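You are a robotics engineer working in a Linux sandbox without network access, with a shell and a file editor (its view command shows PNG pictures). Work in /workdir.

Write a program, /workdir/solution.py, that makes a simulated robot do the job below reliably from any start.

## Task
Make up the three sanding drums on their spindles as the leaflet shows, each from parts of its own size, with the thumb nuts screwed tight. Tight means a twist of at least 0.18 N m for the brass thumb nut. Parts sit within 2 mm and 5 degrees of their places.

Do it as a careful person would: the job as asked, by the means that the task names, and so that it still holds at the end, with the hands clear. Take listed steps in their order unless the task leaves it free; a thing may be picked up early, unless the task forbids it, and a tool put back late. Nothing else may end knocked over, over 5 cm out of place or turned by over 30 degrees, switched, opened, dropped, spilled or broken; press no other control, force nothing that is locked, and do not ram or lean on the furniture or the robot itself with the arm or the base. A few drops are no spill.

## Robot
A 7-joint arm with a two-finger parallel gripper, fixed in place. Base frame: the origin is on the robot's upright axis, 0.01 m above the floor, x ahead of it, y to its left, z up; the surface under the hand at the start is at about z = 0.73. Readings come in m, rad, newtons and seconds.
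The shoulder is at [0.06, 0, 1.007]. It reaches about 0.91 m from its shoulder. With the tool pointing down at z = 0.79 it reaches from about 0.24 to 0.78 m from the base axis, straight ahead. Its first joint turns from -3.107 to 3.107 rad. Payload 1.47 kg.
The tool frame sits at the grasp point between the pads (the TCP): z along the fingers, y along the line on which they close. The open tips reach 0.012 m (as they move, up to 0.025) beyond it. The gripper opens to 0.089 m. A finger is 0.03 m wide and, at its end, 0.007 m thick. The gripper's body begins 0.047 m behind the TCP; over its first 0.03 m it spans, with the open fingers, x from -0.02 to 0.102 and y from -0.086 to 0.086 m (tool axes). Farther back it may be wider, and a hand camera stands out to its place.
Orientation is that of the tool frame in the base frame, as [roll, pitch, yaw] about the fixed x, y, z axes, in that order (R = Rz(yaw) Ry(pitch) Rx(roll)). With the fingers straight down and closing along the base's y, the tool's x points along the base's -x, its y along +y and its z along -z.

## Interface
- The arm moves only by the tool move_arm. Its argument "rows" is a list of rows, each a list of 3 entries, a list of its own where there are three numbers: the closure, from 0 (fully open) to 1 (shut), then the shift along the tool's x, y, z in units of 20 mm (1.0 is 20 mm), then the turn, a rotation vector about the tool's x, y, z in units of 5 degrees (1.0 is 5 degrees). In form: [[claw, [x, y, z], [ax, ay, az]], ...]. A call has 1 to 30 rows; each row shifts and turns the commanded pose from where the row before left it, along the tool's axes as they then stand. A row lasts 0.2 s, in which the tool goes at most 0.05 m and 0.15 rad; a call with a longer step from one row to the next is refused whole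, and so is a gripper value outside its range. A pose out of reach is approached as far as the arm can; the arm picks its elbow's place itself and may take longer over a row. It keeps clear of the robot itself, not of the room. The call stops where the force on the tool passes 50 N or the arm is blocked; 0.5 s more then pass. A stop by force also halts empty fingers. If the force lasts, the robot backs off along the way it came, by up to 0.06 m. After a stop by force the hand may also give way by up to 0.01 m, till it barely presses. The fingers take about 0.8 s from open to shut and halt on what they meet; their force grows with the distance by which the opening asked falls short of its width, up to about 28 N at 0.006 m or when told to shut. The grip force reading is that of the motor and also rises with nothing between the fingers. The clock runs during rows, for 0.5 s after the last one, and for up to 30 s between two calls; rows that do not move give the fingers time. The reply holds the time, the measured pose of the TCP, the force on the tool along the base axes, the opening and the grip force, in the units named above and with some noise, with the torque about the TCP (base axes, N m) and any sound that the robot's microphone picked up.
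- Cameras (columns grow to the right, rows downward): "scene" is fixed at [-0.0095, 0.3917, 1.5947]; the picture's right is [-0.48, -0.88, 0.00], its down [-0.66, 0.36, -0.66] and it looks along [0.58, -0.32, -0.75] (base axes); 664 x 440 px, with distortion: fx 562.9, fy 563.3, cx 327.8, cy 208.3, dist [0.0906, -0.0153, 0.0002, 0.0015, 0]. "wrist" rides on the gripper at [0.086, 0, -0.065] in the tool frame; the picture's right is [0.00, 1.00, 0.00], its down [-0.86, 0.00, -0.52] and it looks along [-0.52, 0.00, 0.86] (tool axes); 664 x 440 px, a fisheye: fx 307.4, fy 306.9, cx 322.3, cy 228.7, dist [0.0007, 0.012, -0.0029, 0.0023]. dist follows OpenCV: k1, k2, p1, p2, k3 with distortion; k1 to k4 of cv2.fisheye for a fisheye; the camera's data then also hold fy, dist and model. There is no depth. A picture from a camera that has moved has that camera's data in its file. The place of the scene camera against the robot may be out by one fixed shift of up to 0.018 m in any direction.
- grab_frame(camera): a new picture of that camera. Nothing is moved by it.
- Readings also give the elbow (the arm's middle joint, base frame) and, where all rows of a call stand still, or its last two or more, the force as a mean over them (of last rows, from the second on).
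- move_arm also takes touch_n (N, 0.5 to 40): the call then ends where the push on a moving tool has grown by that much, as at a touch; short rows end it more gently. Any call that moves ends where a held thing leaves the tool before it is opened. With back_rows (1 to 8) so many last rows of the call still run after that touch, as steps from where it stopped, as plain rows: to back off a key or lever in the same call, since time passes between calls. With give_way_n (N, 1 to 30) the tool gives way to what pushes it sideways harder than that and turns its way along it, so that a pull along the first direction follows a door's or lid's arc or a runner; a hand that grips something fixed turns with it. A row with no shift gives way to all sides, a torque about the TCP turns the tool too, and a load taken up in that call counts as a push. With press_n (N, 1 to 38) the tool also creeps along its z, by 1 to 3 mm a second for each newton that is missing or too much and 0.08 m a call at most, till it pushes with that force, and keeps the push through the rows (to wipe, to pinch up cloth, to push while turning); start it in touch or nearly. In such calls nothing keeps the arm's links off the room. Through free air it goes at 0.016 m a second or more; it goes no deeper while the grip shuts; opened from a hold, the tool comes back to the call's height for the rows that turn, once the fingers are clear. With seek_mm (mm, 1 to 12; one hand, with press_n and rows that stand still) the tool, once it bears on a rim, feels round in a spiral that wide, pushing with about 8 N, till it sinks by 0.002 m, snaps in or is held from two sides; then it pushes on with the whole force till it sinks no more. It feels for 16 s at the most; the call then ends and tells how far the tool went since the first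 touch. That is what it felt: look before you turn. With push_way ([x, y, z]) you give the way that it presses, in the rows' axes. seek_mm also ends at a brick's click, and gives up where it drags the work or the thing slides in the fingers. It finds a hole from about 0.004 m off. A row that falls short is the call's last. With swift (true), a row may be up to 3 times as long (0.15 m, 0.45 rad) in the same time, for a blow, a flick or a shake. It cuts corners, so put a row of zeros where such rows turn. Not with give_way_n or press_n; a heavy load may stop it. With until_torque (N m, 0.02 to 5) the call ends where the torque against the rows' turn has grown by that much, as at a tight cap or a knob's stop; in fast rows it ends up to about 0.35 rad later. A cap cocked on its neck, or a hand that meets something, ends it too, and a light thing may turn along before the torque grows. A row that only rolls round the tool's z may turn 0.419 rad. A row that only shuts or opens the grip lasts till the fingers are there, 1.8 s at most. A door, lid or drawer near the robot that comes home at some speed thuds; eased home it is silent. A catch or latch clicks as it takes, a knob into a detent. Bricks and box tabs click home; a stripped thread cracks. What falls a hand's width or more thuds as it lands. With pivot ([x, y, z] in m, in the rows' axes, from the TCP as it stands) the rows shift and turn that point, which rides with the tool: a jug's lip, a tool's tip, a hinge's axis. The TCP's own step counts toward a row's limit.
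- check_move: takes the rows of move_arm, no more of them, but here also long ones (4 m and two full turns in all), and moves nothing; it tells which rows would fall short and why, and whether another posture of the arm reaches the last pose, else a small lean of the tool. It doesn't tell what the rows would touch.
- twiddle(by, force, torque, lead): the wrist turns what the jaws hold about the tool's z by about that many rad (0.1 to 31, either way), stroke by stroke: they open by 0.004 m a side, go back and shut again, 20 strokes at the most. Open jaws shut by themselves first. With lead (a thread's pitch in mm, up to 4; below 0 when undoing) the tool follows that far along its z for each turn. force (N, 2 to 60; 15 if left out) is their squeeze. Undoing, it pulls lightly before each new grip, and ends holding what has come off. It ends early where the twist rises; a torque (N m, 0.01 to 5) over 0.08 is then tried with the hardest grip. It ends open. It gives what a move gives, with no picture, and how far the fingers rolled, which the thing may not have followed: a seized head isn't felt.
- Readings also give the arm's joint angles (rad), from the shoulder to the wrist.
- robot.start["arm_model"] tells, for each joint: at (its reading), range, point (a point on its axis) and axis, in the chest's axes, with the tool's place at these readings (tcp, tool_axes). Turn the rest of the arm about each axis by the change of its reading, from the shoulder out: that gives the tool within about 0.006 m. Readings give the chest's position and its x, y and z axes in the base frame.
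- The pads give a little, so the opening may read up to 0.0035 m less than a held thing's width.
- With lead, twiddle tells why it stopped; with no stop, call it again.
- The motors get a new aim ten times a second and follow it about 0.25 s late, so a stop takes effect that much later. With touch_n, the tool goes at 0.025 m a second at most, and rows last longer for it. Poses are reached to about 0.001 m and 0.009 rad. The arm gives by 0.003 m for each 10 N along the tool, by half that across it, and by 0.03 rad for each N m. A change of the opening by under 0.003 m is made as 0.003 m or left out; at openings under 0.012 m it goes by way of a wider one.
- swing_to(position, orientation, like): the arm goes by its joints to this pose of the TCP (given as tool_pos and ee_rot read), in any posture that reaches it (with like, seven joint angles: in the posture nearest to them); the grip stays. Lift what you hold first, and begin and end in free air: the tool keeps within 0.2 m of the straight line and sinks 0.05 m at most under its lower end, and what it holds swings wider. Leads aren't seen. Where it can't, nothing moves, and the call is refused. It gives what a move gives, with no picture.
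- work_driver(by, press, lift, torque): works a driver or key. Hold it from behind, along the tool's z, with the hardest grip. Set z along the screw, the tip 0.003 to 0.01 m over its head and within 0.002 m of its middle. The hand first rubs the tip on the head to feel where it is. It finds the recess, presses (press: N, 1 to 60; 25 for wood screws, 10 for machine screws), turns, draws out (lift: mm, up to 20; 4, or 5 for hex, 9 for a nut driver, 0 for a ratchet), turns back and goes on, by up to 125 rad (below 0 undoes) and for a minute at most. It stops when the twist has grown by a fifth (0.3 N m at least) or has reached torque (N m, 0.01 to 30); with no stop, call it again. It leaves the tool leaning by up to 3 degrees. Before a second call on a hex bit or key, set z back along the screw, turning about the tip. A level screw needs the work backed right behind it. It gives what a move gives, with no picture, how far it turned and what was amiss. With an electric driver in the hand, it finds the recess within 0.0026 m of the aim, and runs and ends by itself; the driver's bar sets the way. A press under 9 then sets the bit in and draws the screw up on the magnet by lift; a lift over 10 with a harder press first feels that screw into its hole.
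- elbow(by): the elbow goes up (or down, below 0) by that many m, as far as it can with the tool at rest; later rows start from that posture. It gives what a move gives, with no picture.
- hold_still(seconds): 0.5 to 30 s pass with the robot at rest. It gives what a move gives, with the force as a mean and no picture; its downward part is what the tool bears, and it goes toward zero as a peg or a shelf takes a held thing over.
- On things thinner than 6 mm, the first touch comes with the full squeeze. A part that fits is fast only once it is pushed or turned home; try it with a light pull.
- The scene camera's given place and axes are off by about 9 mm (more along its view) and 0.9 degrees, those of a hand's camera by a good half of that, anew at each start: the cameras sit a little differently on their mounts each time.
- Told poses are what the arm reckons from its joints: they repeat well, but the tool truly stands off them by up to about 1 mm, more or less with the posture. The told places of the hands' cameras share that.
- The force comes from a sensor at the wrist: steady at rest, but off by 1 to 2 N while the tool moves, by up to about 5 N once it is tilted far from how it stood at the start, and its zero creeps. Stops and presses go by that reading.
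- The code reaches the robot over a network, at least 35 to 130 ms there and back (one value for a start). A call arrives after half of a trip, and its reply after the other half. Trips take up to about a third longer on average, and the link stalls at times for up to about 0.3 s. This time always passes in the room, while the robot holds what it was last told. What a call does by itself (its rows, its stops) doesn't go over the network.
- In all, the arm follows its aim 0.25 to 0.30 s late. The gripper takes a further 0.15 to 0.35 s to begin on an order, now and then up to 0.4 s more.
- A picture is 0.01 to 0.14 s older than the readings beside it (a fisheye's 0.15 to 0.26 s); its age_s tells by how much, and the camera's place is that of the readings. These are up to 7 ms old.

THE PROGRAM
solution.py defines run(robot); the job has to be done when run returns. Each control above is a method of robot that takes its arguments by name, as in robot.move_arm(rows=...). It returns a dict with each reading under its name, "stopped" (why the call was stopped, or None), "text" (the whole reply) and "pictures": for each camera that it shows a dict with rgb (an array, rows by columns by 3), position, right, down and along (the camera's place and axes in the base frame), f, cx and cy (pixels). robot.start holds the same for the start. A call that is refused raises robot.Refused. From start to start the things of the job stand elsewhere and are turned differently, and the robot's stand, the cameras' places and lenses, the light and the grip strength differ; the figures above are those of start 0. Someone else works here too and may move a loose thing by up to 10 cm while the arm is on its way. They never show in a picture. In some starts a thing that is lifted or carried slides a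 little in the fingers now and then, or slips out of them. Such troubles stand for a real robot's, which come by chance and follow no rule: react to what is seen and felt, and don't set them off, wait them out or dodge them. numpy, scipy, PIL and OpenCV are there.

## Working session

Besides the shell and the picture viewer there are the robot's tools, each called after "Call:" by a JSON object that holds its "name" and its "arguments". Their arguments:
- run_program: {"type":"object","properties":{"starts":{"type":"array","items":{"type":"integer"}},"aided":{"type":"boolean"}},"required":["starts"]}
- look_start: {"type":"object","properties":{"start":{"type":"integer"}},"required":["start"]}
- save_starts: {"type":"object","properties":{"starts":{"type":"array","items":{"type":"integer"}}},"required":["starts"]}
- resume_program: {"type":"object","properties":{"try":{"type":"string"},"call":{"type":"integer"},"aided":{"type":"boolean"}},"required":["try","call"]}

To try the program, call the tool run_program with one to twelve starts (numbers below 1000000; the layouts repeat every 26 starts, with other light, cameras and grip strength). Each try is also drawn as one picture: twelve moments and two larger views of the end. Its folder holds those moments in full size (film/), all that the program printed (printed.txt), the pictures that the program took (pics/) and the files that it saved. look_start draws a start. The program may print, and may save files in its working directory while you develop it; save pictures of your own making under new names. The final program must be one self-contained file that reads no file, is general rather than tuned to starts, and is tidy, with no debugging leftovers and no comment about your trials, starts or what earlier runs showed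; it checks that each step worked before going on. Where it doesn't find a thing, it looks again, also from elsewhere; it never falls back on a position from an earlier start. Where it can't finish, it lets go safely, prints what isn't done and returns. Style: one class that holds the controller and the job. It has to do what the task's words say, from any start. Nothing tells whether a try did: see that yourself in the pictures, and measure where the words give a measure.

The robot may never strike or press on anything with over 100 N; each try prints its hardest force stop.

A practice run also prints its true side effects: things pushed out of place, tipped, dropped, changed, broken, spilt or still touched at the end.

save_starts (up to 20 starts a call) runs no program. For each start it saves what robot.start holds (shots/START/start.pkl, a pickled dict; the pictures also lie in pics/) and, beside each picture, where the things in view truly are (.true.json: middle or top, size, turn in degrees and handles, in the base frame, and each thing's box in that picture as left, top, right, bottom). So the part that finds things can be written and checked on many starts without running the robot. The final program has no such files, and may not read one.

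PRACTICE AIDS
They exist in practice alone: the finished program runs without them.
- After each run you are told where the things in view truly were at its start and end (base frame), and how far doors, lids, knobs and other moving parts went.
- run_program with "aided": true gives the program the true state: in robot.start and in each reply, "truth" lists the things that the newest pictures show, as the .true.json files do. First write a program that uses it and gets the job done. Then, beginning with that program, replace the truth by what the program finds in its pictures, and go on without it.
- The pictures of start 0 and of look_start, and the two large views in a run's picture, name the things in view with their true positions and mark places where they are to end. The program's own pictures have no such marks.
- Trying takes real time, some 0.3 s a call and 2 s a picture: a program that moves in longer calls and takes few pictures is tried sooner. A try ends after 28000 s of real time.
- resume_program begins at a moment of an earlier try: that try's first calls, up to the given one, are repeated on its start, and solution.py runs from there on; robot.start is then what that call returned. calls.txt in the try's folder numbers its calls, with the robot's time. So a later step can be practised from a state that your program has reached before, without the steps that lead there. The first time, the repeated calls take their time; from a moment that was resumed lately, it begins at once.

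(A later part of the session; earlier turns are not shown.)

```bash
cd /workdir && cat src/e_parts.py src/f_scene.py
```

```text
def facing(eye, centres, axes, r):
    """Frames of cylinders turned to the eye: the axis, the side that faces it, the third
    direction, and half the angle of the wall that is in sight."""
    to_eye = eye - centres
    axes = axes * np.where((to_eye * axes).sum(-1, keepdims=True) < 0, -1, 1)
    aside = to_eye - (to_eye * axes).sum(-1, keepdims=True) * axes
    half = np.arccos(np.minimum(r / (np.linalg.norm(aside, axis=-1) + 1e-9), 1))
    return axes, unit(aside), np.cross(axes, unit(aside)), half


def colour_score(view, kind, centres, axes):
    """For many poses of a part: how well it fills a patch of its colour, and how much that counts."""
    a, u, v, half = (q[:, None] for q in facing(view.p, centres, axes, kind.r))
    centres = centres[:, None]
    sight = unit(view.p - centres)
    pad = 0.001 + 2 * np.linalg.norm(view.p - centres, axis=2, keepdims=True) / view.focal[0]

    def spokes(angles):
        return np.cos(angles)[..., None] * u + np.sin(angles)[..., None] * v

    def mean_at(points, weights):
        uv = project(view, points)
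        seen = weights * sample(view.clear, uv, cv2.INTER_NEAREST)
        total = seen.sum(1) + 1e-12
        return (seen * sample(likeness(view, kind.stuff), uv)).sum(1) / total, total

    fan = spokes(half * np.linspace(-0.7, 0.7, 5))
    round_about = spokes((np.arange(12)[None] + 0.5) * np.pi / 6)
    steep = np.abs((sight * a).sum(2))
    wall = 2 * kind.r * kind.h * np.sqrt(1 - np.minimum(steep, 1) ** 2) * np.sin(half)
    face = np.pi * kind.r ** 2 * steep
    points = [centres + kind.r * fan + z * kind.h * a for z in (-0.38, 0, 0.38)]
    weights = [np.repeat(wall / 15, 15, 1)]
    if kind.name != "sleeve":
        points.append(centres + kind.h / 2 * a + (0.65 * kind.r + 0.35 * kind.bore) * round_about)
        weights.append(np.repeat(face / 12, 12, 1))
    inside, area = mean_at(np.concatenate(points, 1), np.concatenate(weights, 1))
    near = (round_about * u).sum(2, keepdims=True) > np.cos(half)[..., None]
    rim = centres + kind.r * round_about + np.where(near, -0.5, 0.5) * kind.h * a
    outward = unit(np.cross(np.cross(a, round_about), sight))
    around = [rim + pad * outward] + [centres + s * (kind.r + pad) * v + z * kind.h * a
                                      for s in (-1, 1) for z in (-0.2, 0.2)]
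    outside, _ = mean_at(np.concatenate(around, 1), 1.0)
    shown = wall if kind.name == "sleeve" else wall + face
    return inside - outside, ramp(area / (shown[:, 0] + 1e-9), 0.3, 0.7) * ramp(shown / (wall + face), 0.1, 0.3)[:, 0]


def joint_score(views, kind, centres, axes):
    """The colour score over several pictures; near ones count most."""
    total = count = 0
    for view in views:
        score, weight = colour_score(view, kind, centres, axes)
        weight = weight * unit(view.p - centres)[:, 2] ** (4 if len(views) > 1 else 0)
        total, count = total + score * weight, count + weight
    return total / (count + 0.05)


def part_contour(eye, kind, centre, axis):
    """The edges of a part that an eye sees, and the colour that rises across those of a sleeve's buff rim."""
    a, u, v, half = facing(eye, centre, axis, kind.r)
    top, foot = (centre + s * (kind.h / 2 - kind.bevel) * a for s in (1, -1))
    near, far = np.linspace(-half, half, 24), np.linspace(half, 2 * np.pi - half, 32)
    wall = kind.h * np.linalg.norm(np.cross(unit(eye - centre), a)) / np.linalg.norm(eye - centre)
    thin = kind.name == "washer"
    edges, rim, rising = [], [], []
    if kind.name == "sleeve":
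        rim.append(circle(top, u, v, kind.bore, far))
        rising += [[2.2, 0.0, -2.0]] * len(far)
    else:
        hole = np.linspace(-1.7, 1.7, 10) if thin else np.arange(16) * np.pi / 8
        mouth = top + kind.collar * a * (a @ axis < 0)
        edges += [circle(top, u, v, kind.r, far), circle(mouth, u, v, kind.bore, hole)]
    if kind.collar and abs(unit(eye - centre) @ axis) < 0.5:
        end = centre - (kind.h / 2 + kind.collar) * axis
        edges.append(circle(end, u, v, COLLAR_RADIUS, (far if a @ axis < 0 else near)[4:-4]))
    if half > 0:
        edges.append(circle(top if thin else foot, u, v, kind.r, near))
    if half > 0 and wall > 0.02 and not thin:
        side = [np.cos(half) * u + s * np.sin(half) * v for s in (-1, 1)]
        edges += [line(foot + kind.r * s, top + kind.r * s, s, int(1 + kind.h / 0.004)) for s in side]
        if kind.name == "sleeve":
            rim.append(circle(top, u, v, kind.r - 0.0003, 0.8 * near) * [[1], [1], [-1]])
            rising += [[0.6, 0.6, 0.6]] * len(near)
        else:
            edges.append(circle(top, u, v, kind.r, 0.7 * near[::2]))
    contour = np.concatenate(rim + edges)
    return contour, np.array(rising + [[0.0] * 3] * (len(contour) - len(rising)))


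def fit_part(views, kind, centre, axis, give, frame=np.eye(3), reaches=(4, 3, 2)):
    """Fit a part's pose to its edges; `give` is the doubt about its shift and turn in `frame`.

    Gives the centre, the axis and the share of its outline that lies on edges.
    """
    def pose(x):
        swing = frame @ x[3:]
        return centre + frame @ x[:3], turn(swing - (swing @ axis) * axis)

    def residual(x):
        origin, axes = pose(x)
        return np.concatenate([((project(view, origin + points @ axes.T) - uv) * normal).sum(1)
                               for view, points, uv, normal, _ in found])

    x = np.zeros(6)
    for reach in reaches:
        found = []
        origin, axes = pose(x)
        for view in views:
            contour, rising = part_contour((view.p - origin) @ axes, kind, np.zeros(3), axis)
            uv, normal, seen, good = find_edges(view, placed(contour, origin, axes), reach, rising=rising)
            found.append((view, contour[good, 0], uv[good], normal[good], seen.sum()))
        x = robust_fit(residual, x, np.zeros(6), np.maximum(give, 1e-6), 0.4 * reach)
    origin, axes = pose(x)
    pixels = max(0.8, 0.0005 * views[0].focal[0] / np.linalg.norm(views[0].p - origin))
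    return origin, axes @ axis, (np.abs(residual(x)) < pixels).sum() / max(sum(f[4] for f in found), 30)


def search_part(views, kind, centres, axes, count):
    """The best matches of a part among the given poses, each refined by its edges."""
    vote = count_seen = 0
    for view in views:
        uv = project(view, centres + kind.r * unit((view.p - centres) * [1, 1, 0]) * 0.7)
        seen = sample(view.clear, uv, cv2.INTER_NEAREST)
        near = cv2.dilate(likeness(view, kind.stuff), np.ones((5, 5), np.uint8))
        vote, count_seen = vote + seen * sample(near, uv), count_seen + seen
    centres = centres[vote > 0.3 * np.maximum(count_seen, 1)]
    if not len(centres):
        return []
    centres, axes = np.repeat(centres, len(axes), 0), np.tile(axes, (len(centres), 1))
    scores = joint_score(views, kind, centres, axes)
    matches = []
    while len(matches) < count and scores.max() > 0.25:
        centre, axis = centres[scores.argmax()], axes[scores.argmax()]
        scores[np.linalg.norm(centres - centre, axis=1) < 1.6 * kind.r] = -1
        fine = plane_grid(centre, 0.003, 0.00075).reshape(-1, 3)
        centre = fine[joint_score(views, kind, fine, axis[None]).argmax()]
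        close = [v for v in views if sample(v.clear, project(v, centre), cv2.INTER_NEAREST)] or views
        close = sorted(close, key=lambda v: np.linalg.norm(v.p - centre))[:4]
        centre, axis, edges = fit_part(close, kind, centre, axis, np.array([0.003, 0.003, 0, 0, 0, 0.2]))
        colour = joint_score(views, kind, centre[None], axis[None])[0]
        matches.append(Record(kind=kind, centre=centre, axis=axis, edges=edges, colour=colour,
                              score=edges + colour))
    return sorted(matches, key=lambda m: -m.score)


def settle(views, match):
    """Refine a match in all its freedoms, for a part that may lean on something."""
    kind = match.kind
    centre, axis, edges = fit_part(views, kind, match.centre, match.axis,
                                   np.array([0.004] * 3 + [0.3] * 3), reaches=(6, 4, 3, 2))
    if edges < match.edges + 0.08 or axis @ match.axis > 0.99 and abs(centre[2] - match.centre[2]) < 0.0035:
        return match
    return Record(kind=kind, centre=centre, axis=-axis if axis[2] < 0 and not kind.collar else axis, edges=edges,
                  score=edges + joint_score(views, kind, centre[None], axis[None])[0] - 0.08)


def confirm(view, part):
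    """Whether a picture shows the part close to where it should be; if so, refines its place."""
    give = np.array([0.003, 0.003, 0, 0, 0, 0.1])
    centre, axis, edges = max((fit_part([view], part.kind, part.centre, part.axis, give, reaches=reaches)
                               for reaches in ((3, 2, 2), (7, 4, 3, 2))), key=lambda fit: fit[2])
    colour = colour_score(view, part.kind, centre[None], axis[None])[0][0]
    there = edges > 0.6 or edges > 0.35 and edges + colour > 0.75
    if there:
        part.centre, part.axis = centre, axis
    return there


def pose_in_hand(view, kind, centre, axis):
    """Where a held part is in the tool frame: as given, unless the picture shows that it has slid or swung."""
    def fit(shift, swing, give, reaches=(6, 4, 3, 2)):
        tool = view.tool_axes
        found, pointing, edges = fit_part([view], kind, view.tool_p + tool @ (centre + shift),
                                          tool @ turn([0, swing, 0]) @ axis, np.array(give), tool, reaches)
        return Record(edges=edges, centre=(found - view.tool_p) @ tool * [1, 0, 1], axis=pointing @ tool)

    best = fit(0, 0, [0.0001, 0.0005, 0.0001, 0, 0, 0], (3, 2))
    slid = [fit([0, 0, d], 0, [0.0001, 0.0005, 0.003, 0, 0, 0]) for d in np.arange(-2, 5) * 0.003]
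    swung = [fit([d, 0, d], swing, [0.002, 0.0005, 0.002, 0, 0.08, 0])
             for d in np.arange(-4, 5) * 0.0016 for swing in (-0.3, -0.15, 0, 0.15, 0.3)]
    for fits in (slid, swung):
        best = max([best] + [f for f in fits if f.edges > best.edges + 0.3], key=lambda f: f.edges)
        best.edges = max(f.edges for f in fits + [best])
    return best.centre, best.axis


def seen_as(views, stuff, points):
    """How much points look like that stuff, as a mean over the pictures that show them."""
    total = count = 0
    for view in views:
        uv = project(view, points)
        weight = sample(view.clear, uv, cv2.INTER_NEAREST) * unit(view.p - points)[..., 2] ** 6
        total, count = total + weight * sample(likeness(view, stuff), uv), count + weight
    return total / (count + 1e-4)


def best_pose(score, pose, spans):
    """Search ever finer grids of level poses (x, y, z, yaw) round `pose` for the best score."""
    for shrink, n in ((1, 11), (0.25, 7), (0.08, 7)):
        steps = np.linspace(-shrink, shrink, n)
        grid = np.stack(np.meshgrid(steps, steps, [0], steps), -1).reshape(-1, 4) * spans
        grid[:, :3] = grid[:, :3] @ turn([0, 0, pose[3]]).T
        poses = pose + grid
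        axes = Rotation.from_rotvec(poses[:, 3:] * UP).as_matrix()
        scores = score(lambda local: poses[:, None, :3] + local @ axes.transpose(0, 2, 1))
        pose = poses[scores.argmax()]
    return pose


def find_leaflet(views, guess):
    """The pose of the middle of the leaflet's lower edge, from the outline of its white face."""
    x = np.eye(3)[0]
    outline = np.concatenate([line(-LEAFLET_HALF * x, LEAFLET_HALF * x, -LEAFLET_SLOPE, 16)] + [
        line(s * LEAFLET_HALF, s * LEAFLET_HALF + 0.12 * LEAFLET_SLOPE, s, 6) for s in (x, -x)])
    inside, outside = (np.concatenate([outline[:, 0] + s * d * outline[:, 2] for d in (0.003, 0.012)])
                       for s in (-1, 1))
    return best_pose(lambda at: (seen_as(views, "paper", at(inside)) - seen_as(views, "paper", at(outside))).mean(1),
                     guess, np.array([0.08, 0.07, 0, 0.25]))


def find_rail(views, guess):
    """The pose of the wooden rail on which the washers lie."""
    outline = rectangle(RAIL_FOOT * UP, *np.eye(3)[:2], *RAIL_HALF, 16, 5)
    inside, outside = (np.concatenate([outline[:, 0] + s * d * outline[:, 2] for d in (0.0015, 0.005)])
                       for s in (-1, 1))
    return best_pose(lambda at: -(seen_as(views, "table", at(inside)) + seen_as(views, "wood", at(outside))).mean(1),
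                     guess, np.array([0.04, 0.02, 0, 0.12]))


def spread(low, high, step):
    return np.linspace(low, high, int(np.ceil((high - low) / step)) + 1)


def block_points(pose, xs, ys, zs):
    origin, axes = board_frame(pose)
    return origin + np.stack(np.meshgrid(xs, ys, zs), -1).reshape(-1, 3) @ axes.T


def cylinder_points(centre, axis, r, h):
    u = unit(np.cross(axis, np.eye(3)[np.abs(axis).argmin()]))
    angles = spread(0, 2 * np.pi, 0.004 / r)
    return np.concatenate([circle(centre + z * axis, u, np.cross(axis, u), r, angles)[:, 0]
                           for z in spread(-h / 2, h / 2, 0.012)])


def part_points(part):
    return cylinder_points(part.centre, part.axis, part.kind.r, part.kind.h)


def leaflet_points(pose):
    """Points on the leaflet's face and on the side edges of the prop behind it."""
    origin, axes = board_frame(pose)
    top = LEAFLET_LENGTH * LEAFLET_SLOPE
    face = [t * top + [x, 0, 0] for t in np.linspace(0, 1, 31) for x in spread(-LEAFLET_HALF, LEAFLET_HALF, 0.012)]
    prop = [t * top + [s * LEAFLET_HALF, w * (1 - t) * LEAFLET_DEPTH, 0]
            for t in np.linspace(0, 1, 21) for w in np.linspace(0, 1, 15) for s in (-1, 1)]
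    return origin + np.array(face + prop) @ axes.T


def board_points(pose):
    origin, axes = board_frame(pose)
    xs, ys = (spread(-half, half, 0.006) for half in BOARD_HALF)
    spindles = [cylinder_points(origin + x * axes[:, 0] + SPINDLE_HEIGHT / 2 * UP, UP, SPINDLE_RADIUS, SPINDLE_HEIGHT)
                for x in SPINDLE_X]
    return np.concatenate([block_points(pose, xs, ys + BOARD_MIDDLE, [0.0])] + spindles)


def rail_points(pose):
    xs = spread(-RAIL_HALF[0], RAIL_HALF[0], 0.004)
    return np.concatenate([block_points(pose, xs, spread(-half, half, 0.005), [z])
                           for half, z in ((RAIL_HALF[1], RAIL_FOOT), (RIDGE_HALF, RAIL_HEIGHT))])


def level_gap(points, others):
    """For each point, how far the nearest of the others is in plan view."""
    return cKDTree(others[:, :2]).query(points[..., :2])[0]


def apart(points, thing):
    """Which points lie beyond the patch of table that a thing hides or shades."""
    return level_gap(points, thing) > 0.018 + 0.6 * min(np.ptp(thing[:, 2]), 0.05)


def clutter_points(views, board, known):
    """Points for whatever is neither bare table nor known; big things at the back count as tall."""
    step = 0.006
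    origin, axes = board_frame(board)
    local = plane_grid(-BOARD_HEIGHT * UP, 0.66, step)[:, 50:-45]
    grid = origin + local @ axes.T
    strange = np.all([seen_as(views, "table", grid) < 0.6] + [apart(grid, thing) for thing in known], 0)
    filled = ndimage.binary_closing(np.pad(strange, 4, "edge"), iterations=3)
    depth = step * ndimage.distance_transform_edt(filled)[4:-4, 4:-4]
    grid[..., 2] += 0.018 + np.clip(2 * depth - 0.024, 0, 0.2) * (local[..., 1] > 0.1)
    return grid[strange & (depth < 0.12)]


def wrist_point(p, axes):
    """Where the forearm ends when the arm reaches for this tool pose."""
    flange = p - 0.247 * axes[:, 2]
    back = SHOULDER - flange
    return flange + 0.076 * unit(back - (back @ axes[:, 2]) * axes[:, 2])


def stretch(p, axes):
    return np.linalg.norm(wrist_point(p, axes) - SHOULDER)


def in_reach(p, axes):
    return 0.22 < stretch(p, axes) < 0.638 and radius(wrist_point(p, axes)) > 0.17


def above(p, axes, z):
    """The place at height z over p, drawn in as far as the arm's reach needs."""
    for r in radius(p) - np.arange(0, 0.1, 0.003):
        if stretch(polar(bearing(p), r, z), axes) < 0.638:
            break
    return polar(bearing(p), r, z)


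def clearance(points, p, axes, opening):
    """The least gap between points and the hand or forearm; the body counts as 4 mm bigger."""
    local = (points - p) @ axes
    local = local[(np.abs(local[:, :2]).max(1) < 0.13) & (local[:, 2] < 0.045)]
    boxes = hand_boxes(opening)
    beyond = np.abs(local[:, None] - boxes.mean(2)) - np.ptp(boxes, axis=2) / 2
    gaps = np.linalg.norm(np.maximum(beyond, 0), axis=2) + np.minimum(beyond.max(2), 0)
    gaps[:, 10:] -= 0.004
    wrist = wrist_point(p, axes)
    forearm = wrist + np.outer([0, 0.06, 0.12], unit(SHOULDER - wrist))
    return min(gaps.min(initial=0.02), np.linalg.norm(points[:, None] - forearm, axis=2).min(initial=1) - 0.06)


def way_down(points, p, axes, opening, z, least):
    """The clearance of the hand on its way down from height z; gives up once it is below `least`."""
    top, gap = above(p, axes, z), 1.0
    inward = [polar(bearing(top), radius(top) - back, z) for back in (0.04, 0.08, 0.12) if radius(top) - back > 0.6]
    for place in [p + t * (top - p) for t in (0, 0.25, 0.5, 0.75, 1)] + inward:
        gap = min(gap, clearance(points, place, axes, opening))
        if gap < least:
            break
    return gap


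def lowest_tip(axes, opening):
    """From the TCP to the lowest point of the finger tips."""
    return axes @ [-0.015 * np.sign(axes[2, 0].round(2)), 0, tip_reach(opening)]


def grasp_place(part, axes, width, floor):
    """The TCP that has the part's middle just inside the pads, with the tips off the floor.

    A washer is so thin that the tips must reach well past it, or else brush the floor.
    """
    corner = lowest_tip(axes, width)
    drop = corner - (tip_reach(width) - min(0.0035 + part.kind.collar / 4, part.kind.h - 0.0005)) * axes[:, 2]
    room = max(part.centre[2] - floor - min(0.0016, part.kind.h / 6), 0)
    return part.centre + drop * min(1, room / -drop[2]) - corner - 0.0033 * UP * (part.kind.name == "washer")


def grasp_choices(part):
    """Groups of (side, tilt, lean, width), the handiest first; tilting on by `lean` stands the part up."""
    kind, slant = part.kind, np.arccos(np.clip(part.axis[2], -1, 1))
    tilts = np.radians([0, 15, -15, 25, -28, 35, 43, 50, 57])
    heading = np.arctan2(part.axis[1], part.axis[0])
    if np.sin(slant) < 0.06:
        ways = [(bearing(part.centre) + side, np.pi / 2 * (slant > 1)) for side in np.radians(range(-150, 151, 10))]
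    else:
        ways = [(heading, slant), (heading + np.pi, -slant)] + [(heading + np.pi, np.pi - slant)] * (not kind.collar)
    for tilt in tilts:
        yield [(side, tilt, lean, 2 * kind.r) for side, lean in ways if lean and -0.5 < tilt + lean < 1.12]
    for tilt in tilts:
        yield [(side, tilt, 0.0, 2 * kind.r) for side, _ in ways]
        if abs(part.axis[2]) < 0.25:
            yield [(heading + side, tilt, 0.0, kind.h + kind.collar) for side in (-np.pi / 2, np.pi / 2)]


def plan_grasp(part, points, floor, z, failed=()):
    """The handiest grasp that keeps clear of the points, else the one with the most room."""
    points = points[(points[:, 2] > floor + 0.001) & (np.linalg.norm(points - part.centre, axis=1) < 0.45)]
    tall = np.ptp(part_points(part)[:, 2]) > 0.02
    shifts = [(0.008, 0, 0), (0.004, 0, 0)] + [(0.004, 0, 0.008)] * bool(part.kind.h * abs(part.axis[2]) > 0.03)
    best = None
    for choices in grasp_choices(part):
        for margin, aside, higher in shifts + [(0.004, aside, 0) for aside in (0.005, -0.005, 0.01, -0.01)]:
            for side, tilt, lean, width in choices:
                axes, swivel = attitude(side, tilt), abs(wrap(side - bearing(part.centre)))
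                middle = grasp_place(part, axes, width, floor)
                p = middle + turn([0, 0, side]) @ [aside, 0, higher]
                if (swivel > 2.7 or not (in_reach(middle, axes) and in_reach(p, axes)) or aside and tilt and not tall
                        or any(np.trace(axes.T @ tried) > 2.85 for tried in failed)):
                    continue
                least = best.merit + 0.001 * swivel if best else -1
                gap = way_down(points, p, axes, width + 2 * margin, z, least)
                if gap > least:
                    gap = min(gap, clearance(points, p, axes, width) + 0.002)
                if gap > least:
                    best = Record(p=p, axes=axes, width=width, opening=width + 2 * margin, tilt=tilt, lean=lean, gap=gap,
                                  merit=gap - 0.001 * swivel, square=not (tilt or aside) and part.axis[2] > 0.998)
            if best and best.gap > 0.003:
                return best
    return best


def at_rest(kind, spot, axis):
    """How a part comes to rest on a spot if it is let go there with its axis pointing so."""
    if abs(axis[2]) < 0.7:
        return Record(kind=kind, centre=spot + kind.r * UP, axis=unit(axis * [1, 1, 0]))
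    if axis[2] < 0 and kind.collar:
        return Record(kind=kind, centre=spot + kind.h / 2 * UP, axis=-UP)
    return Record(kind=kind, centre=spot + (kind.collar + kind.h / 2) * UP, axis=UP)


def arc(start, end):
    """Poses from one to another that swing round the shoulder and keep the wrist in its range."""
    a, b = (np.array([bearing(p), radius(p), p[2], wrap(np.arctan2(axes[0, 1], -axes[1, 1]) - bearing(p)),
                      np.arctan2(axes[2, 0], -axes[2, 2])]) for p, axes in (start, end))
    d = b - a
    length = np.linalg.norm([d[0] * max(a[1], b[1]), d[1], d[2]])
    n = int(max(length / 0.028, np.hypot(d[0] + d[3], d[4]) / 0.085)) + 1
    return [(polar(*q[:3]), attitude(q[0] + q[3], q[4]))
            for q in a + d * (0.5 - 0.5 * np.cos(np.pi * np.arange(1, n + 1) / n))[:, None]]
```

```bash
cd /workdir && sed -n 1,330p src/g_job.py
```

```text
class DrumJob:
    """The controller of the arm and the job that it does."""

    def __init__(self, robot):
        self.robot = robot
        self.claw = 0.0
        self.mount = np.zeros(6)
        self.lens = self.board = self.table = self.cruise = self.fixtures = self.clutter = None
        self.loose, self.fitted, self.rechecked = [], [], []
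        self.held = None
        self.read(robot.start)

    # Moving

    def read(self, reply):
        self.p = np.array(reply["tool_pos"], float)
        self.axes = Rotation.from_euler("xyz", reply["ee_rot"]).as_matrix()
        self.opening, self.joints = reply["opening"], reply["joint angles"]
        return reply

    def follow(self, poses, **options):
        """Move through the poses; tells whether the arm got to the last one without a stop."""
        rows, p, axes = [], self.p, self.axes
        for next_p, next_axes in poses:
            swivel = Rotation.from_matrix(axes.T @ next_axes).as_rotvec(degrees=True)
            rows.append([self.claw, (axes.T @ (next_p - p) / 0.02).tolist(), (swivel / 5).tolist()])
            p, axes = next_p, next_axes
        rows += [[self.claw] + STILL] * 2
        for k in range(0, len(rows), 30):
            if self.read(self.robot.move_arm(rows=rows[k:k + 30], **options))["stopped"]:
                return False
        return True

    def slide(self, p, axes=None, step=0.02, **options):
        """Move in a straight line."""
        swivel = np.zeros(3) if axes is None else Rotation.from_matrix(axes @ self.axes.T).as_rotvec()
        n = max(round(np.linalg.norm(p - self.p) / step), int(np.linalg.norm(swivel) / 0.12) + 1)
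        return self.follow([(self.p + (p - self.p) * t, turn(swivel * t) @ self.axes)
                            for t in np.arange(1, n + 1) / n], **options)

    def lower(self, p, axes, stages=(0.004, 0.0)):
        """Go down in stages that each mend the last one's error; ends at a touch."""
        return all(self.slide(p + rest * UP, axes, step=0.005, touch_n=5) for rest in stages)

    def rise(self):
        if self.p[2] > self.cruise - 0.005:
            return True
        top = above(self.p, self.axes, self.cruise)
        return self.slide(self.p + min(0.012, top[2] - self.p[2]) * UP, step=0.006) and self.slide(top)

    def travel(self, p, axes, lane=1.0):
        """Swing over to a pose, no farther out than `lane` on the way."""
        stops = [(self.p, self.axes)]
        if abs(bearing(p) - bearing(self.p)) > 0.02 or np.trace(axes.T @ self.axes) < 2.99:
            stops += [(polar(bearing(q), lane, q[2]), a) for q, a in (stops[0], (p, axes)) if radius(q) > lane]
        stops.append((p, axes))
        return self.follow([pose for leg in zip(stops, stops[1:]) for pose in arc(*leg)])

    def go_over(self, p, axes, behind=0.09):
        """Rise and go to the cruising height over a pose, keeping in front of the leaflet."""
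        if not self.rise():
            return False
        if abs(self.joints[2]) > 0.5 and not self.held:
            with suppress(self.robot.Refused):
                self.read(self.robot.elbow(by=0.2))
        return self.travel(above(p, axes, self.cruise), axes, radius(self.board) + behind)

    def grip(self, opening):
        self.claw = float(np.clip(1 - opening / FULL_OPENING, 0, 1))
        self.read(self.robot.move_arm(rows=[[self.claw] + STILL] * 2))

    def release(self):
        self.grip(self.held.width + 0.012)
        self.held = None

    # Looking

    def look(self):
        self.read(self.robot.hold_still(seconds=0.5))
        picture = self.robot.grab_frame(camera="wrist")["pictures"]["wrist"]
        view = make_view(picture, self.p, self.axes, self.opening, self.mount, 20)
        if self.lens:
            self.correct(view)
        return view

    def correct(self, view):
        """Give a picture the calibrated camera pose and the tool pose that goes with it."""
        view.tool_axes = view.told_axes @ self.lens.axes.T
        view.tool_p = view.told_p - view.tool_axes @ self.lens.p
        aim_view(view, self.mount)
        mask_hand(view, 1)

    def look_from(self, angle, r, z=1.05):
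        lane = 1.0 if self.board is None or self.p[2] > 1.0 else radius(self.board) + 0.14
        self.travel(polar(angle, r, z), attitude(angle, 0.35), lane)
        return self.look()

    def find_board(self):
        angle = bearing(self.p)
        with suppress(self.robot.Refused):
            self.read(self.robot.swing_to(
                position=polar(angle, 0.45, 1.12).tolist(),
                orientation=Rotation.from_matrix(attitude(angle, 0.35)).as_euler("xyz").tolist(),
                like=[float(angle), -0.3, 0.0, 2.0, 0.0, 1.0, 0.0]))
        for angle in (-0.15, -0.85, 0.55, -1.5, 1.2):
            score, pose = spot_board(self.look_from(angle, 0.5, 1.12), 0.762)
            if score > 0.55 and radius(pose) < 0.72:
                view = self.look_from(bearing(pose), radius(pose))
                score, pose = spot_board(view, 0.762)
                if score > 0.65:
                    return view, pose
        raise RuntimeError("the board with the spindles was not found")

    def survey(self, middle):
        return [self.look_from(middle + angle, r) for angle, r in (
            (-0.25, 0.42), (-0.75, 0.42), (-0.62, 0.66), (-0.32, 0.66), (0.0, 0.64),
            (0.32, 0.66), (0.62, 0.66), (0.75, 0.42), (0.25, 0.42))]

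    def look_around(self, place):
        """Four pictures from close by."""
        far = np.clip(radius(place) + 0.02, 0.44, min(0.70, radius(self.board) + 0.13))
        return [self.look_from(bearing(place) + aside / far, far - back, self.table + 0.2)
                for aside, back in ((-0.08, 0.14), (-0.08, 0.0), (0.08, 0.0), (0.08, 0.14))]

    def measure_board(self):
        """Find the board and calibrate the hand's camera on it; gives pictures of the whole bench."""
        for _ in range(3):
            view, pose = self.find_board()
            views = [view] + self.survey(bearing(pose))
            for side in (-2.6, -1.6, -0.8, 0.0, 0.8, 1.6, 2.6):
                self.travel(pose[:3] + 0.135 * UP, attitude(bearing(pose) + side))
                views.append(self.look())
            pose, mount, agreement = calibrate(views, pose)
            if agreement > 0.4:
                break
        else:
            raise RuntimeError("the board could not be measured")
        self.board, self.mount, self.cruise = pose, mount, pose[2] + 0.138
        self.lens = Record(
            p=np.mean([(v.told_p - v.tool_p) @ v.tool_axes for v in views], 0),
            axes=Rotation.from_matrix([v.tool_axes.T @ v.told_axes for v in views]).mean().as_matrix())
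        self.feel_board()
        self.table = self.board[2] - BOARD_HEIGHT
        for view in views:
            self.correct(view)
        return views

    def feel_board(self):
        """Touch the board lightly between two spindles, since pictures tell its height least well."""
        self.grip(0.02)
        p, axes = self.on_board(np.mean(SPINDLE_X[:2]), 0, tip_reach(self.opening)), attitude(self.board[3] + np.pi)
        if self.go_over(p, axes) and self.lower(p, axes, [0.008]):
            arrived = [self.slide(p - 0.008 * UP, axes, step=0.0022, touch_n=3) for _ in range(2)]
            if not any(arrived):
                self.board[2] += self.p[2] - p[2]
                self.mount[:3] -= (self.p[2] - p[2]) * self.lens.axes[2]
        self.rise()

    def map_bench(self):
        """Find the board, the parts, and all else that stands around them."""
        views = self.measure_board()
        rail, leaflet = (find(views, np.append(self.on_board(0, y, -BOARD_HEIGHT), self.board[3]))
                         for find, y in ((find_rail, 0.10), (find_leaflet, 0.19)))
        self.fixtures = [board_points(self.board), rail_points(rail), leaflet_points(leaflet)]
        for kind in STEPS:
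            level = RAIL_HEIGHT * (kind.name == "washer")
            matches = self.candidates(views, kind, self.board[:3], 0.56, [level], [STANDING])
            self.loose.append(matches[0] if matches else Record(kind=kind, centre=self.board[:3], axis=UP, score=0))
        for part in self.loose:
            if part.score < SURE:
                self.search(part)
        self.clutter = clutter_points(views, self.board, self.fixtures + [part_points(part) for part in self.loose])

    def on_board(self, x, y, z):
        origin, axes = board_frame(self.board)
        return origin + axes @ [x, y, z]

    def from_board(self, p):
        origin, axes = board_frame(self.board)
        return (p - origin) @ axes

    def floor_at(self, p):
        x, y, _ = self.from_board(p)
        return self.table + BOARD_HEIGHT * (abs(x) < BOARD_HALF[0] and abs(y - BOARD_MIDDLE) < BOARD_HALF[1])

    def seat_of(self, kind):
        return self.on_board(kind.spindle, 0, kind.seat + kind.collar + kind.h / 2)

    def known_besides(self, *kinds):
        return [part for part in self.loose + self.fitted
                if part.score >= SURE and not any(part.kind is kind for kind in kinds)]

    def obstacles(self, part, *ignored):
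        parts = self.known_besides(part.kind, *[other.kind for other in ignored])
        clutter = self.clutter if self.held else self.clutter[apart(self.clutter, part_points(part))]
        return np.concatenate(self.fixtures + [clutter] + [part_points(other) for other in parts])

    def candidates(self, views, kind, middle, half, levels, postures):
        """Matches for a kind of part, best first, that are not some other known part."""
        grid = plane_grid(np.append(middle[:2], self.table), half, 0.004).reshape(-1, 3)
        grid = grid[np.abs(self.from_board(grid)[:, 1]) < 0.38]
        matches = []
        for axes in postures:
            for level in levels:
                matches += search_part(views, kind, at_rest(kind, grid + level * UP, axes[0]).centre, axes, 5)
        alike = [other for other in self.known_besides(kind) if other.kind.stuff == kind.stuff]
        return sorted((m for m in matches if all(np.linalg.norm(m.centre - o.centre) > o.kind.r for o in alike)),
                      key=lambda m: -m.score)

    def search(self, part):
        """Look for a part that is not where it was thought to be: close by, then all over the bench."""
        kind, places, part.score = part.kind, [part.centre], 0
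        levels = {0.0, RAIL_HEIGHT, BOARD_HEIGHT, BOARD_HEIGHT + kind.seat, BOARD_HEIGHT + kind.seat + THREAD_LENGTH}
        postures = [STANDING] + [LYING] * (kind.h > 0.005) + [-STANDING, -LYING] * (kind.collar > 0)
        self.rise()
        self.grip(FULL_OPENING)
        for sweep, enough in ((None, SURE), (0.0, SURE), (0.12, SURE), (-0.12, 0.75 * SURE)):
            if sweep is not None:
                views = self.survey(bearing(self.board) + sweep)
                places = [m.centre for m in self.candidates(views, kind, self.board[:3], 0.6, levels, postures)[:3]]
            for place in places:
                views = self.look_around(place)
                matches = [settle(views, m) for m in self.candidates(views, kind, place, 0.2, levels, postures)[:4]]
                best = max(matches + [part], key=lambda m: m.score)
                if best.score >= enough:
                    vars(part).update(vars(best), score=max(best.score, SURE))
                    return True
            levels |= {0.006, *np.arange(BOARD_HEIGHT, 0.1, 0.009)}
        return False

    def missing_near(self, view, part):
        """The loose parts around this one that the picture should show and does not."""
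        missing = []
        for other in self.loose:
            if other is not part and other.score >= SURE and np.linalg.norm(other.centre - part.centre) < 0.2:
                (colour,), (weight,) = colour_score(view, other.kind, other.centre[None], other.axis[None])
                if weight > 0.9 and colour < 0.08 and other.kind.name != "washer":
                    missing.append(other)
        return missing

    # Taking and setting down

    def holding(self):
        return -0.0036 < self.opening - self.held.width < 0.002

    def pick(self, part, grasp):
        """From over a part, go down and take it up; tells whether it came along."""
        planned = part.centre
        gap = grasp.p[2] + lowest_tip(grasp.axes, grasp.opening)[2] - part_points(part)[:, 2].max()
        if not (self.lower(grasp.p, grasp.axes, [0.013 - gap]) and confirm(self.look(), part)):
            return False
        target = grasp.p + part.centre - planned
        self.lower(target, grasp.axes, (0.007, 0.0035, 0.0))
        if np.linalg.norm(self.p - target) > 0.0035 + part.kind.h / 12:
            return False
        self.grip(grasp.width - (0.005 if part.kind.name == "sleeve" else 0.008))
        view = self.look()
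        self.held = Record(part=part, width=grasp.width, axis=part.axis @ view.tool_axes,
                           centre=(part.centre - view.tool_p) @ view.tool_axes * [1, 0, 1])
        if self.holding() and self.rise() and self.holding():
            return True
        self.release()
        return False

    def free_spot(self, tilt, away_from):
        """A hand pose that lays the held part on bare table, where it can be taken in a better way."""
        kind, points = self.held.part.kind, self.obstacles(self.held.part)
        spots = block_points(self.board, spread(-0.39, 0.39, 0.015), spread(-0.21, 0.09, 0.015), [-BOARD_HEIGHT])
        room = level_gap(spots, points) - max(kind.r, kind.h / 2)
        merit = np.minimum(room, 0.045) - 0.05 * np.abs(np.linalg.norm((spots - self.p)[:, :2], axis=1) - away_from)
        for spot in spots[[k for k in np.argsort(-merit) if room[k] > 0.015 and 0.36 < radius(spots[k]) < 0.68]]:
            for swivel in (0.0, 0.5, -0.5, 1.0, -1.0, 1.5, -1.5):
                axes = attitude(bearing(spot) + swivel, tilt)
                rest = at_rest(kind, spot, axes @ self.held.axis)
                p = rest.centre - axes @ self.held.centre
                p[2] = max(p[2], self.table - lowest_tip(axes, self.opening)[2])
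                if in_reach(p, axes) and stretch(p, axes) > 0.3 and way_down(
                        points, p, axes, self.opening + 0.014, self.cruise, 0.01) > 0.01:
                    again = plan_grasp(rest, points, self.table, self.cruise)
                    if again and again.gap > 0.006 and (again.square or again.lean):
                        return p, axes
        raise RuntimeError("there is no free place to set a part down")

    def set_down(self, tilt, away_from=0.0):
        part = self.held.part
        p, axes = self.free_spot(tilt, away_from)
        if self.go_over(p, axes) and self.lower(p, axes, [0.01]):
            self.slide(p - 0.012 * UP, axes, step=0.0022, touch_n=3)
        spot = np.append((self.p + self.axes @ self.held.centre)[:2], self.table)
        vars(part).update(vars(at_rest(part.kind, spot, self.axes @ self.held.axis)), score=SURE * self.holding())
        self.release()

    def fetch(self, part, failed, clearing=False):
        """Tells whether the part is now held square in the upright hand; else it is a step nearer to that."""
        def plan(*ignored):
            return plan_grasp(part, self.obstacles(part, *ignored), self.floor_at(part.centre), self.cruise,
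                              [axes for place, axes in failed if np.linalg.norm(place - part.centre) < 0.005])

        grasp = plan()
        if not clearing and (not grasp or grasp.gap < 0.001):
            for other in sorted(self.loose, key=lambda o: np.linalg.norm(o.centre - part.centre))[1:4]:
                freed = plan(other)
                if freed and freed.gap > 0.002:
                    return self.fetch(other, failed, clearing=True)
        if not grasp:
            raise RuntimeError(f"the hand cannot get at the {part.kind.size} {part.kind.name}")
        planned = part.centre
        arrived = self.go_over(grasp.p, grasp.axes)
        self.grip(grasp.opening)
        view = self.look()
        for other in self.missing_near(view, part):
            if not any(other is checked for checked in self.rechecked):
                self.rechecked.append(other)
                self.search(other)
                return False
        there = arrived and confirm(view, part)
        grasp.p = grasp.p + part.centre - planned
        if not (there and self.pick(part, grasp)):
            failed.append((planned, grasp.axes))
            part.score = 0
        elif clearing or not grasp.square:
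            self.set_down(grasp.tilt + grasp.lean, 0.25 * clearing)
        return self.held is not None

    # Fitting

    def push_down(self, target, axes):
        """Lower the held part to the target; where it bears on a rim, feel for the hole."""
```

```bash
cd /workdir && sed -n 331,800p src/g_job.py; cat dev/spy.py dev/drops.py dev/lib.py dev/ed.py
```

```text
        firm = 5 if self.held.part.kind.name == "sleeve" else 8
        for force, seek in ((4, 0), (firm, 0), (firm, 0), (firm, 4)):
            if seek:
                self.read(self.robot.move_arm(rows=[[self.claw] + STILL] * 10, press_n=firm, seek_mm=seek))
                target = np.append(self.p[:2], target[2])
            self.slide(target, axes, step=0.0022, touch_n=force)
            if not self.holding() or self.p[2] < target[2] + 0.007:
                return True
        return False

    def thread_on(self, kind):
        """Carry the held part to its spindle and lower it there; tells whether it is ready to be let go."""
        axes, held = self.work_attitude(), self.held
        tip = self.on_board(kind.spindle, 0, SPINDLE_HEIGHT + kind.collar + kind.h / 2)
        x, y, _ = self.from_board(self.p)
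        lane = 0.09 if y > 0.04 and abs(x) < 0.2 else -0.11
        if not (self.go_over(tip - axes @ held.centre, axes, lane)
                and self.lower(tip - axes @ held.centre, axes, (0.014, 0.010))):
            return False
        held.centre, held.axis = pose_in_hand(self.look(), kind, held.centre, held.axis)
        if abs(held.axis[0]) > 0.09:
            return False
        entry = tip - axes @ held.centre
        target = entry + (kind.seat + THREAD_LENGTH * (kind.name == "nut") - SPINDLE_HEIGHT - 0.003) * UP
        target[2] = max(target[2], self.board[2] + 0.0015 + max(SPINDLE_HEIGHT - PALM_DEPTH,
                                                                kind.seat + tip_reach(self.opening)))
        self.lower(entry, axes, (0.006, 0.003))
        return self.holding() and self.push_down(target, axes)

    def work_attitude(self):
        """At the spindles the hand stands aslant to their row, clear of the neighbours."""
        return attitude(self.board[3] + 0.75 * np.pi)

    def twirl(self, kind, by, torque):
        """Turn the nut on a spindle, then open the hand and unwind the wrist."""
        place = self.on_board(kind.spindle, 0, kind.seat + 0.0075 + tip_reach(2 * kind.r))
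        self.lower(place, attitude(np.arctan2(self.axes[1, 0], self.axes[0, 0])), (0.007, 0.0035, 0.0))
        self.read(self.robot.twiddle(by=by, force=30, torque=torque, lead=np.sign(by) * THREAD_PITCH_MM))
        self.grip(2 * kind.r + 0.014)
        self.follow([(self.p, self.axes @ turn([0, 0, (-1.0 - self.joints[6]) * k / 28])) for k in range(1, 29)])

    def try_twist(self, kind):
        """Turn the nut on in small steps with the hardest grip; gives the greatest twist that it bore."""
        zero, twist = np.mean([self.robot.hold_still(seconds=0.5)["moment"][2] for _ in range(3)]), 0.0
        self.grip(0.0)
        for _ in range(28):
            reply = self.read(self.robot.move_arm(rows=[[self.claw, [0, 0, 0], [0, 0, 0.5]]]))
            twist = max(twist, reply["moment"][2] - zero)
            if twist >= TWIST_ASKED:
                break
        self.grip(2 * kind.r + 0.014)
        return twist

    def tighten(self, kind):
        """Run the nut down its thread; tells whether it then bears more than the twist needed."""
        self.go_over(self.seat_of(kind), self.work_attitude())
        self.grip(2 * kind.r + 0.014)
        self.twirl(kind, 22.5, TWIST_ASKED)
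        for margin in (0.04, 0.04, 0.02, 0.01, 0.01):
            self.twirl(kind, 22.5, TWIST_ASKED)
            if self.try_twist(kind) >= TWIST_NEEDED + margin:
                return True
        return False

    def check_place(self, part, height=0.0):
        """Look from over the spindle, from one side or another, whether the part is that high over its seat."""
        place = self.seat_of(part.kind) + height * UP
        for swivel in (0.0, -np.pi / 2):
            self.go_over(place, turn([0, 0, swivel]) @ self.work_attitude())
            seen = Record(kind=part.kind, centre=place, axis=UP)
            there = confirm(self.look(), seen) and np.linalg.norm(seen.centre - place) < 0.0022
            part.centre, part.axis, part.score = place, UP, SURE * there
            if there:
                return

    def fit(self, part):
        """Bring one part to its place, starting over from wherever a failed attempt leaves it."""
        kind, failed, self.rechecked = part.kind, [], []
        nut, tight = kind.name == "nut", False
        for _ in range(20):
            if part.score < SURE and not self.search(part):
                raise RuntimeError(f"the {kind.size} {kind.name} was not found")
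            *aside, height = part.centre - self.seat_of(kind)
            threaded = np.hypot(*aside) < 0.0025 and part.axis[2] > 0.99
            if threaded and height < 0.002 and (tight or not nut):
                self.loose = [other for other in self.loose if other is not part]
                self.fitted.append(part)
                return
            if threaded and nut and height < THREAD_LENGTH + 0.003:
                if tight:
                    self.twirl(kind, -12, 2 * TWIST_ASKED)
                tight = self.tighten(kind)
                self.check_place(part)
            elif self.fetch(part, failed):
                tight, arrived = False, self.thread_on(kind)
                if self.holding() and not arrived:
                    self.set_down(0.0)
                    continue
                self.release()
                part.centre, part.score = self.p, 0
                if arrived:
                    self.check_place(part, THREAD_LENGTH * nut)
        raise RuntimeError(f"the {kind.size} {kind.name} could not be fitted")

    def stand_clear(self):
        """Put down whatever is still held, and draw the hand back from the work."""
        if self.held:
            self.slide(np.append(self.p[:2], self.table), step=0.004, touch_n=3)
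            self.release()
        if self.cruise and self.rise():
            self.travel(polar(bearing(self.p), 0.42, 1.05), attitude(bearing(self.p)), radius(self.board))

    def run(self):
        try:
            self.map_bench()
            for part in list(self.loose):
                self.fit(part)
        except (RuntimeError, self.robot.Refused) as trouble:
            left = ", ".join(f"{kind.size} {kind.name}" for kind in STEPS[len(self.fitted):])
            print(f"Stopped: {trouble}. Not done: {left}.")
        with suppress(self.robot.Refused):
            self.stand_clear()


def run(robot):
    DrumJob(robot).run()


# ---- development only ----
import pickle, time, sys
np.set_printoptions(precision=4,suppress=True,linewidth=220)
LOG=[]; EVENTS=[]; TW=[]
def _nm(k): return k.size[0].upper()+k.name
def _mm(v): return np.round(np.asarray(v)*1000,1)
def note(*a):
    s=' '.join(str(x) for x in a); EVENTS.append(s); print('!!',s)
def true_of(truth,kind,near):
    T=[t for t in truth or [] if (kind.name if kind.name!='drum' else 'rubber') in t['name'] and (kind.name=='nut' or kind.size in t['name'])]
    if not T: return None
    t=dict(min(T,key=lambda t:np.linalg.norm(t['centre']-near))); t['centre']=t['centre']+UP*kind.collar/2*np.cos(np.radians(t['tilt'])); return t
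class Tap:
    def __init__(s,r): s.r=r; s.n=0; s.truth=None; s.start=r.start; s.Refused=r.Refused; s.tw=0
    def __getattr__(s,name):
        f=getattr(s.r,name)
        def g(**k):
            s.n+=1; o=f(**k)
            if name=='grab_frame': s.truth=o.get('truth')
            elif name!='check_move': s.last=o
            if name=='twiddle': s.tw+=1; print('   twiddle',s.n,k['torque'],o['fingers rolled'],o['strokes'],o['stopped'],o['joint angles'])
            elif o.get('stopped'):
                touch='changed by as much' in o['stopped']
                print('   stop',s.n,name,'touch' if touch else o['stopped'],o['tool_pos'],o['force'],o['opening'])
                if not touch: EVENTS.append(f"{s.n} {o['stopped'][15:50]}")
            for l in o['text'].split('\n'):
                if l.startswith(('sound','heard','seek','felt')): note(s.n,l)
            return o
        return g
_plan=plan_grasp; _cal=calibrate; _confirm=confirm; _pih=pose_in_hand
def calibrate(v,p):
    o=_cal(v,p); print('calibrate',o)
    if o[2]<0.65: note('calibration',o[2])
    return o
def plan_grasp(part,*a):
    t=time.process_time(); g=_plan(part,*a)
    if sys._getframe(1).f_code.co_name!='plan': return g
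    if g: print(' plan',_nm(part.kind),part.centre,part.axis,'r %.3f side %.0f tilt %.0f lean %.0f gap %.1f width %.0f margin %.0f square %s stretch %.3f cpu %.1f'%(radius(part.centre),np.degrees(wrap(np.arctan2(g.axes[0,1],-g.axes[1,1])-bearing(part.centre))),np.degrees(g.tilt),np.degrees(g.lean),g.gap*1000,g.width*1000,(g.opening-g.width)*500,g.square,stretch(g.p,g.axes),time.process_time()-t))
    if not g or g.gap<0.003: note('tight',_nm(part.kind),g and round(g.gap*1000,1))
    return g
def confirm(view,part):
    c0,a0=part.centre.copy(),part.axis.copy(); who=sys._getframe(1).f_code.co_name
    ok=_confirm(view,part)
    c,ax,e=fit_part([view],part.kind,part.centre,part.axis,np.array([0.003,0.003,0,0,0,0.1]),reaches=(3,2,2)); col=colour_score(view,part.kind,c[None],ax[None])
    t=true_of(view.truth,part.kind,c); view.asks.append((who,part.kind,c0,a0,ok))
    print('  confirm',who,_nm(part.kind),'view',view.index,'call',view.call,ok,'edges %.2f colour %.2f'%(e,col[0][0]),'shift',_mm(c-c0)[:2],'err',t and _mm(c-t['centre']))
    if not ok: note('unconfirmed',who,_nm(part.kind),'v',view.index,'e %.2f c %.2f'%(e,col[0][0]),t and round(np.linalg.norm(c-t['centre'])*1000))
    return ok
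def pose_in_hand(view,kind,c,a):
    c1,a1=_pih(view,kind,c,a)
    if np.linalg.norm(c1-c)>0.0008 or abs(a1[0]-a[0])>0.01: note('slide seen',_nm(kind),_mm(c1-c),'%.0f deg'%np.degrees(a1[0]),'v',view.index)
    return c1,a1
class Spy(DrumJob):
    def look(s):
        v=DrumJob.look(s); v.index=len(LOG); v.call=s.robot.n; v.truth=s.robot.truth; v.tag=sys._getframe(1).f_code.co_name; v.asks=[]
        v.held=None
        if s.held:
            h=s.held; v.held=(h.part.kind,h.centre.copy(),h.axis.copy()); c=v.tool_p+v.tool_axes@h.centre; t=true_of(v.truth,h.part.kind,c)
            if t:
                d=(t['centre']-c)@v.tool_axes; print('  in hand: true-believed',_mm(d),t['tilt'],'view',v.index)
                if np.linalg.norm(d)>0.002 or 1<t['tilt']<179: note('slipped',_nm(h.part.kind),_mm(d),t['tilt'],'v',v.index)
        d={k:x for k,x in vars(v).items() if k not in('tone','light','maps','clear','rgb')}; d['png']=cv2.imencode('.png',v.rgb)[1]
        d['state']=pickle.dumps((s.loose,s.fitted))
        LOG.append(d); return v
    def map_bench(s):
        o=DrumJob.map_bench(s)
        for m in s.loose:
            print(_nm(m.kind),m.centre,'%.2f %.2f'%(getattr(m,'edges',0),m.score))
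            if m.score<1.15: note('weak',_nm(m.kind),round(m.score,2))
        s.first=[Record(**vars(m)) for m in s.loose]; return o
    def travel(s,p,axes,*a):
        o=DrumJob.travel(s,p,axes,*a); ang=np.degrees(Rotation.from_matrix(axes.T@s.axes).magnitude())
        if o and (np.linalg.norm(s.p-p)>0.005 or ang>2): note('off target',s.robot.n,_mm(s.p-p),round(ang,1),s.joints)
        return o
    def search(s,part,*a):
        c0=part.centre.copy(); n=len(LOG); call=s.robot.n; t0=time.process_time()
        o=DrumJob.search(s,part,*a); t=true_of(sum([d['truth'] or [] for d in LOG[-4:]],[]),part.kind,part.centre)
        note('search',_nm(part.kind),o,'call',call,'v',n,'+',len(LOG)-n,'moved',round(np.linalg.norm((part.centre-c0)[:2])*1000),'at',np.round(_mm(s.from_board(part.centre))),'tilt %.0f score %.2f'%(np.degrees(np.arccos(np.clip(part.axis[2],-1,1))),part.score),'err',t and (round(float(np.linalg.norm(part.centre-t['centre']))*1000,1),t['tilt']),'cpu %.0f'%(time.process_time()-t0)); return o
    def thread_on(s,kind):
        o=DrumJob.thread_on(s,kind); print('  thread_on',_nm(kind),o,'call',s.robot.n,_mm(s.p+s.axes@s.held.centre-s.seat_of(kind)),s.robot.last['gripper_force'])
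        if not o: note('not threaded',_nm(kind),s.robot.n)
        return o
    def try_twist(s,k):
        n=s.robot.n; o=DrumJob.try_twist(s,k); print('  twist',o,'call',s.robot.n); TW.append('%.2f/%d'%(o,s.robot.n-n-5)); return o
    def feel_board(s):
        z=s.board[2]; DrumJob.feel_board(s); TW.append('dz %.1f'%((s.board[2]-z)*1000)); print('felt',s.board[2]-z)
    def pick(s,part,g):
        o=DrumJob.pick(s,part,g); print('  pick',_nm(part.kind),o,'call',s.robot.n,s.joints,s.opening)
        if not o: note('pick failed',_nm(part.kind),s.robot.n)
        return o
    def set_down(s,tilt,*a):
        t0=time.process_time(); part=s.held.part; DrumJob.set_down(s,tilt,*a); print('  set down',_nm(part.kind),'call',s.robot.n,np.degrees(tilt).round(),s.from_board(part.centre),part.axis,s.joints,'cpu %.1f'%(time.process_time()-t0))
JOB=Spy
def run(robot):
    j=JOB(Tap(robot))
    try: j.run()
    finally:
        pickle.dump(({k:v for k,v in vars(j).items() if k!='robot'},LOG),open('log.pkl','wb'))
        print(' '*2000); print('\n'.join(EVENTS)[-1000:]); print('fitted',len(j.fitted),'twists',*TW,'cpu %.0f'%time.process_time())

class Dropper(Spy):
    """test harness: lets go of things at random moments"""
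    RATE=0.4
    def __init__(s,robot):
        Spy.__init__(s,robot); s.rng=np.random.default_rng(int(np.asarray(robot.start['pictures']['wrist']['rgb']).sum())+SEED); s.fuse=None; s.count={}
    def rise(s):
        if s.held and sys._getframe(1).f_code.co_name=='pick':
            k=_nm(s.held.part.kind); s.fuse=None
            if s.rng.random()<s.RATE and s.count.get(k,0)<2: s.fuse=s.rng.uniform(0.1,0.85); s.count[k]=s.count.get(k,0)+1
        return Spy.rise(s)
    def follow(s,poses,**o):
        if not s.held or s.fuse is None: return Spy.follow(s,poses,**o)
        if sys._getframe(1).f_code.co_name!='travel': return Spy.follow(s,poses,**o)
        s.fuse=max(int(s.fuse*len(poses))-1,0)
        rows,p,axes=[],s.p,s.axes
        for i,(q,a) in enumerate(poses[:s.fuse+4]):
            rows.append([s.claw if i<s.fuse else s.claw-0.2,(axes.T@(q-p)/0.02).tolist(),(Rotation.from_matrix(axes.T@a).as_rotvec(degrees=True)/5).tolist()]); p,axes=q,a
        rows+=[[s.claw-0.2]+STILL]*2; s.fuse=None
        for part in (rows[:-20],rows[-20:],[[s.claw-0.2]+STILL]*2,[[s.claw]+STILL]*2):
            if part: s.read(s.robot.r.move_arm(rows=part)); s.robot.n+=1
        note('DROP',_nm(s.held.part.kind),s.robot.n,np.round(_mm(s.from_board(s.p))))
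        return False
JOB=Dropper; SEED=0
import sys,pickle,glob,json,os
sys.path.insert(0,'/workdir/dev')
from mont import mont
for f in sorted(glob.glob('/workdir/src/*.py')): exec(compile(open(f).read(),f,'exec'))
np.set_printoptions(precision=4,suppress=True,linewidth=200)
def load_log(path,mount=np.zeros(6),margin=25):
    L=pickle.load(open(path,'rb')); V=[]
    for t,o,r in L:
        v=make_view(o['pictures']['wrist'],np.array(r['tool_pos']),Rotation.from_euler('xyz',r['ee_rot']).as_matrix(),r['opening'],mount,margin); v.tag=t; v.truth=o.get('truth',[]); V.append(v)
    return V
def truth_of(st):
    T={}
    for c in ('scene','wrist'):
        for t in json.load(open(f'/workdir/shots/{st%26}/pics/000_{c}.true.json'))['things']: T[(t['name'],tuple(t['centre']))]=t
    return list(T.values())
def show(v,contours=(),scale=2,gain=150,mask=False):
    im=cv2.resize(np.clip(v.tone[:,:,::-1]*gain,0,255).astype(np.uint8),None,fx=scale,fy=scale,interpolation=cv2.INTER_CUBIC)
    if mask:
        cs,_=cv2.findContours(cv2.resize(v.clear,None,fx=scale,fy=scale,interpolation=0),cv2.RETR_LIST,1); cv2.drawContours(im,cs,-1,(255,0,255),1)
    for c in contours:
        for u in (project(v,c[:,0])+0.5)*scale-0.5:
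            if np.abs(u).max()<1e4: cv2.circle(im,tuple(np.round(u).astype(int)),1,(0,0,255),-1)
    return im
def revive(d):
    v=Record(**d); b=v.rgb.astype(np.float32)/table_colour(v.rgb)
    v.tone=cv2.GaussianBlur(b,(0,0),0.7); v.light=cv2.GaussianBlur(b**2.2,(0,0),0.7); v.maps={}; mask_hand(v,1); return v
class Run:
    def __init__(s,name):
        s.name=name; st,s.log=pickle.load(open(glob.glob(f'/workdir/runs/{name}/log.pkl')[0],'rb')); s.job=DrumJob.__new__(DrumJob); vars(s.job).update(st)
    def __getitem__(s,i):
        if isinstance(i,slice): return [s[k] for k in range(len(s.log))[i]]
        d=dict(s.log[i]); d['rgb']=cv2.imdecode(d.pop('png'),1); return revive(d)
def kind_of(k):
    if isinstance(k,str): return [x for x in STEPS if x.size[0].upper()+x.name==k][0]
    return [x for x in STEPS if x.size==k.size and x.name==k.name][0]
def nm(k): return k.size[0].upper()+k.name
def crop(v,k,c,a=UP,size=400,half=None,gain=170,mask=True,more=()):
    sc=3; im=show(v,[part_contour(v.p,k,c,a)[0]]+list(more),sc,gain,mask); u=(project(v,c)+0.5)*sc
    s=int(sc*307*(half or max(k.r,k.h/2)*2)/np.linalg.norm(v.p-c))
    return cv2.resize(cv2.getRectSubPix(im,(2*s,2*s),tuple(map(float,u))),(size,size),interpolation=cv2.INTER_AREA)
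def sub(f,a,b):
    f='/workdir/src/'+f; s=open(f).read(); assert s.count(a)==1,(f,a,s.count(a)); open(f,'w').write(s.replace(a,b))
def between(f,a,b,new):
    f='/workdir/src/'+f; s=open(f).read(); assert s.count(a)==1,(f,a,s.count(a)); i=s.index(a); j=s.index(b,i+1) if b else len(s); open(f,'w').write(s[:i]+new+s[j:])
```

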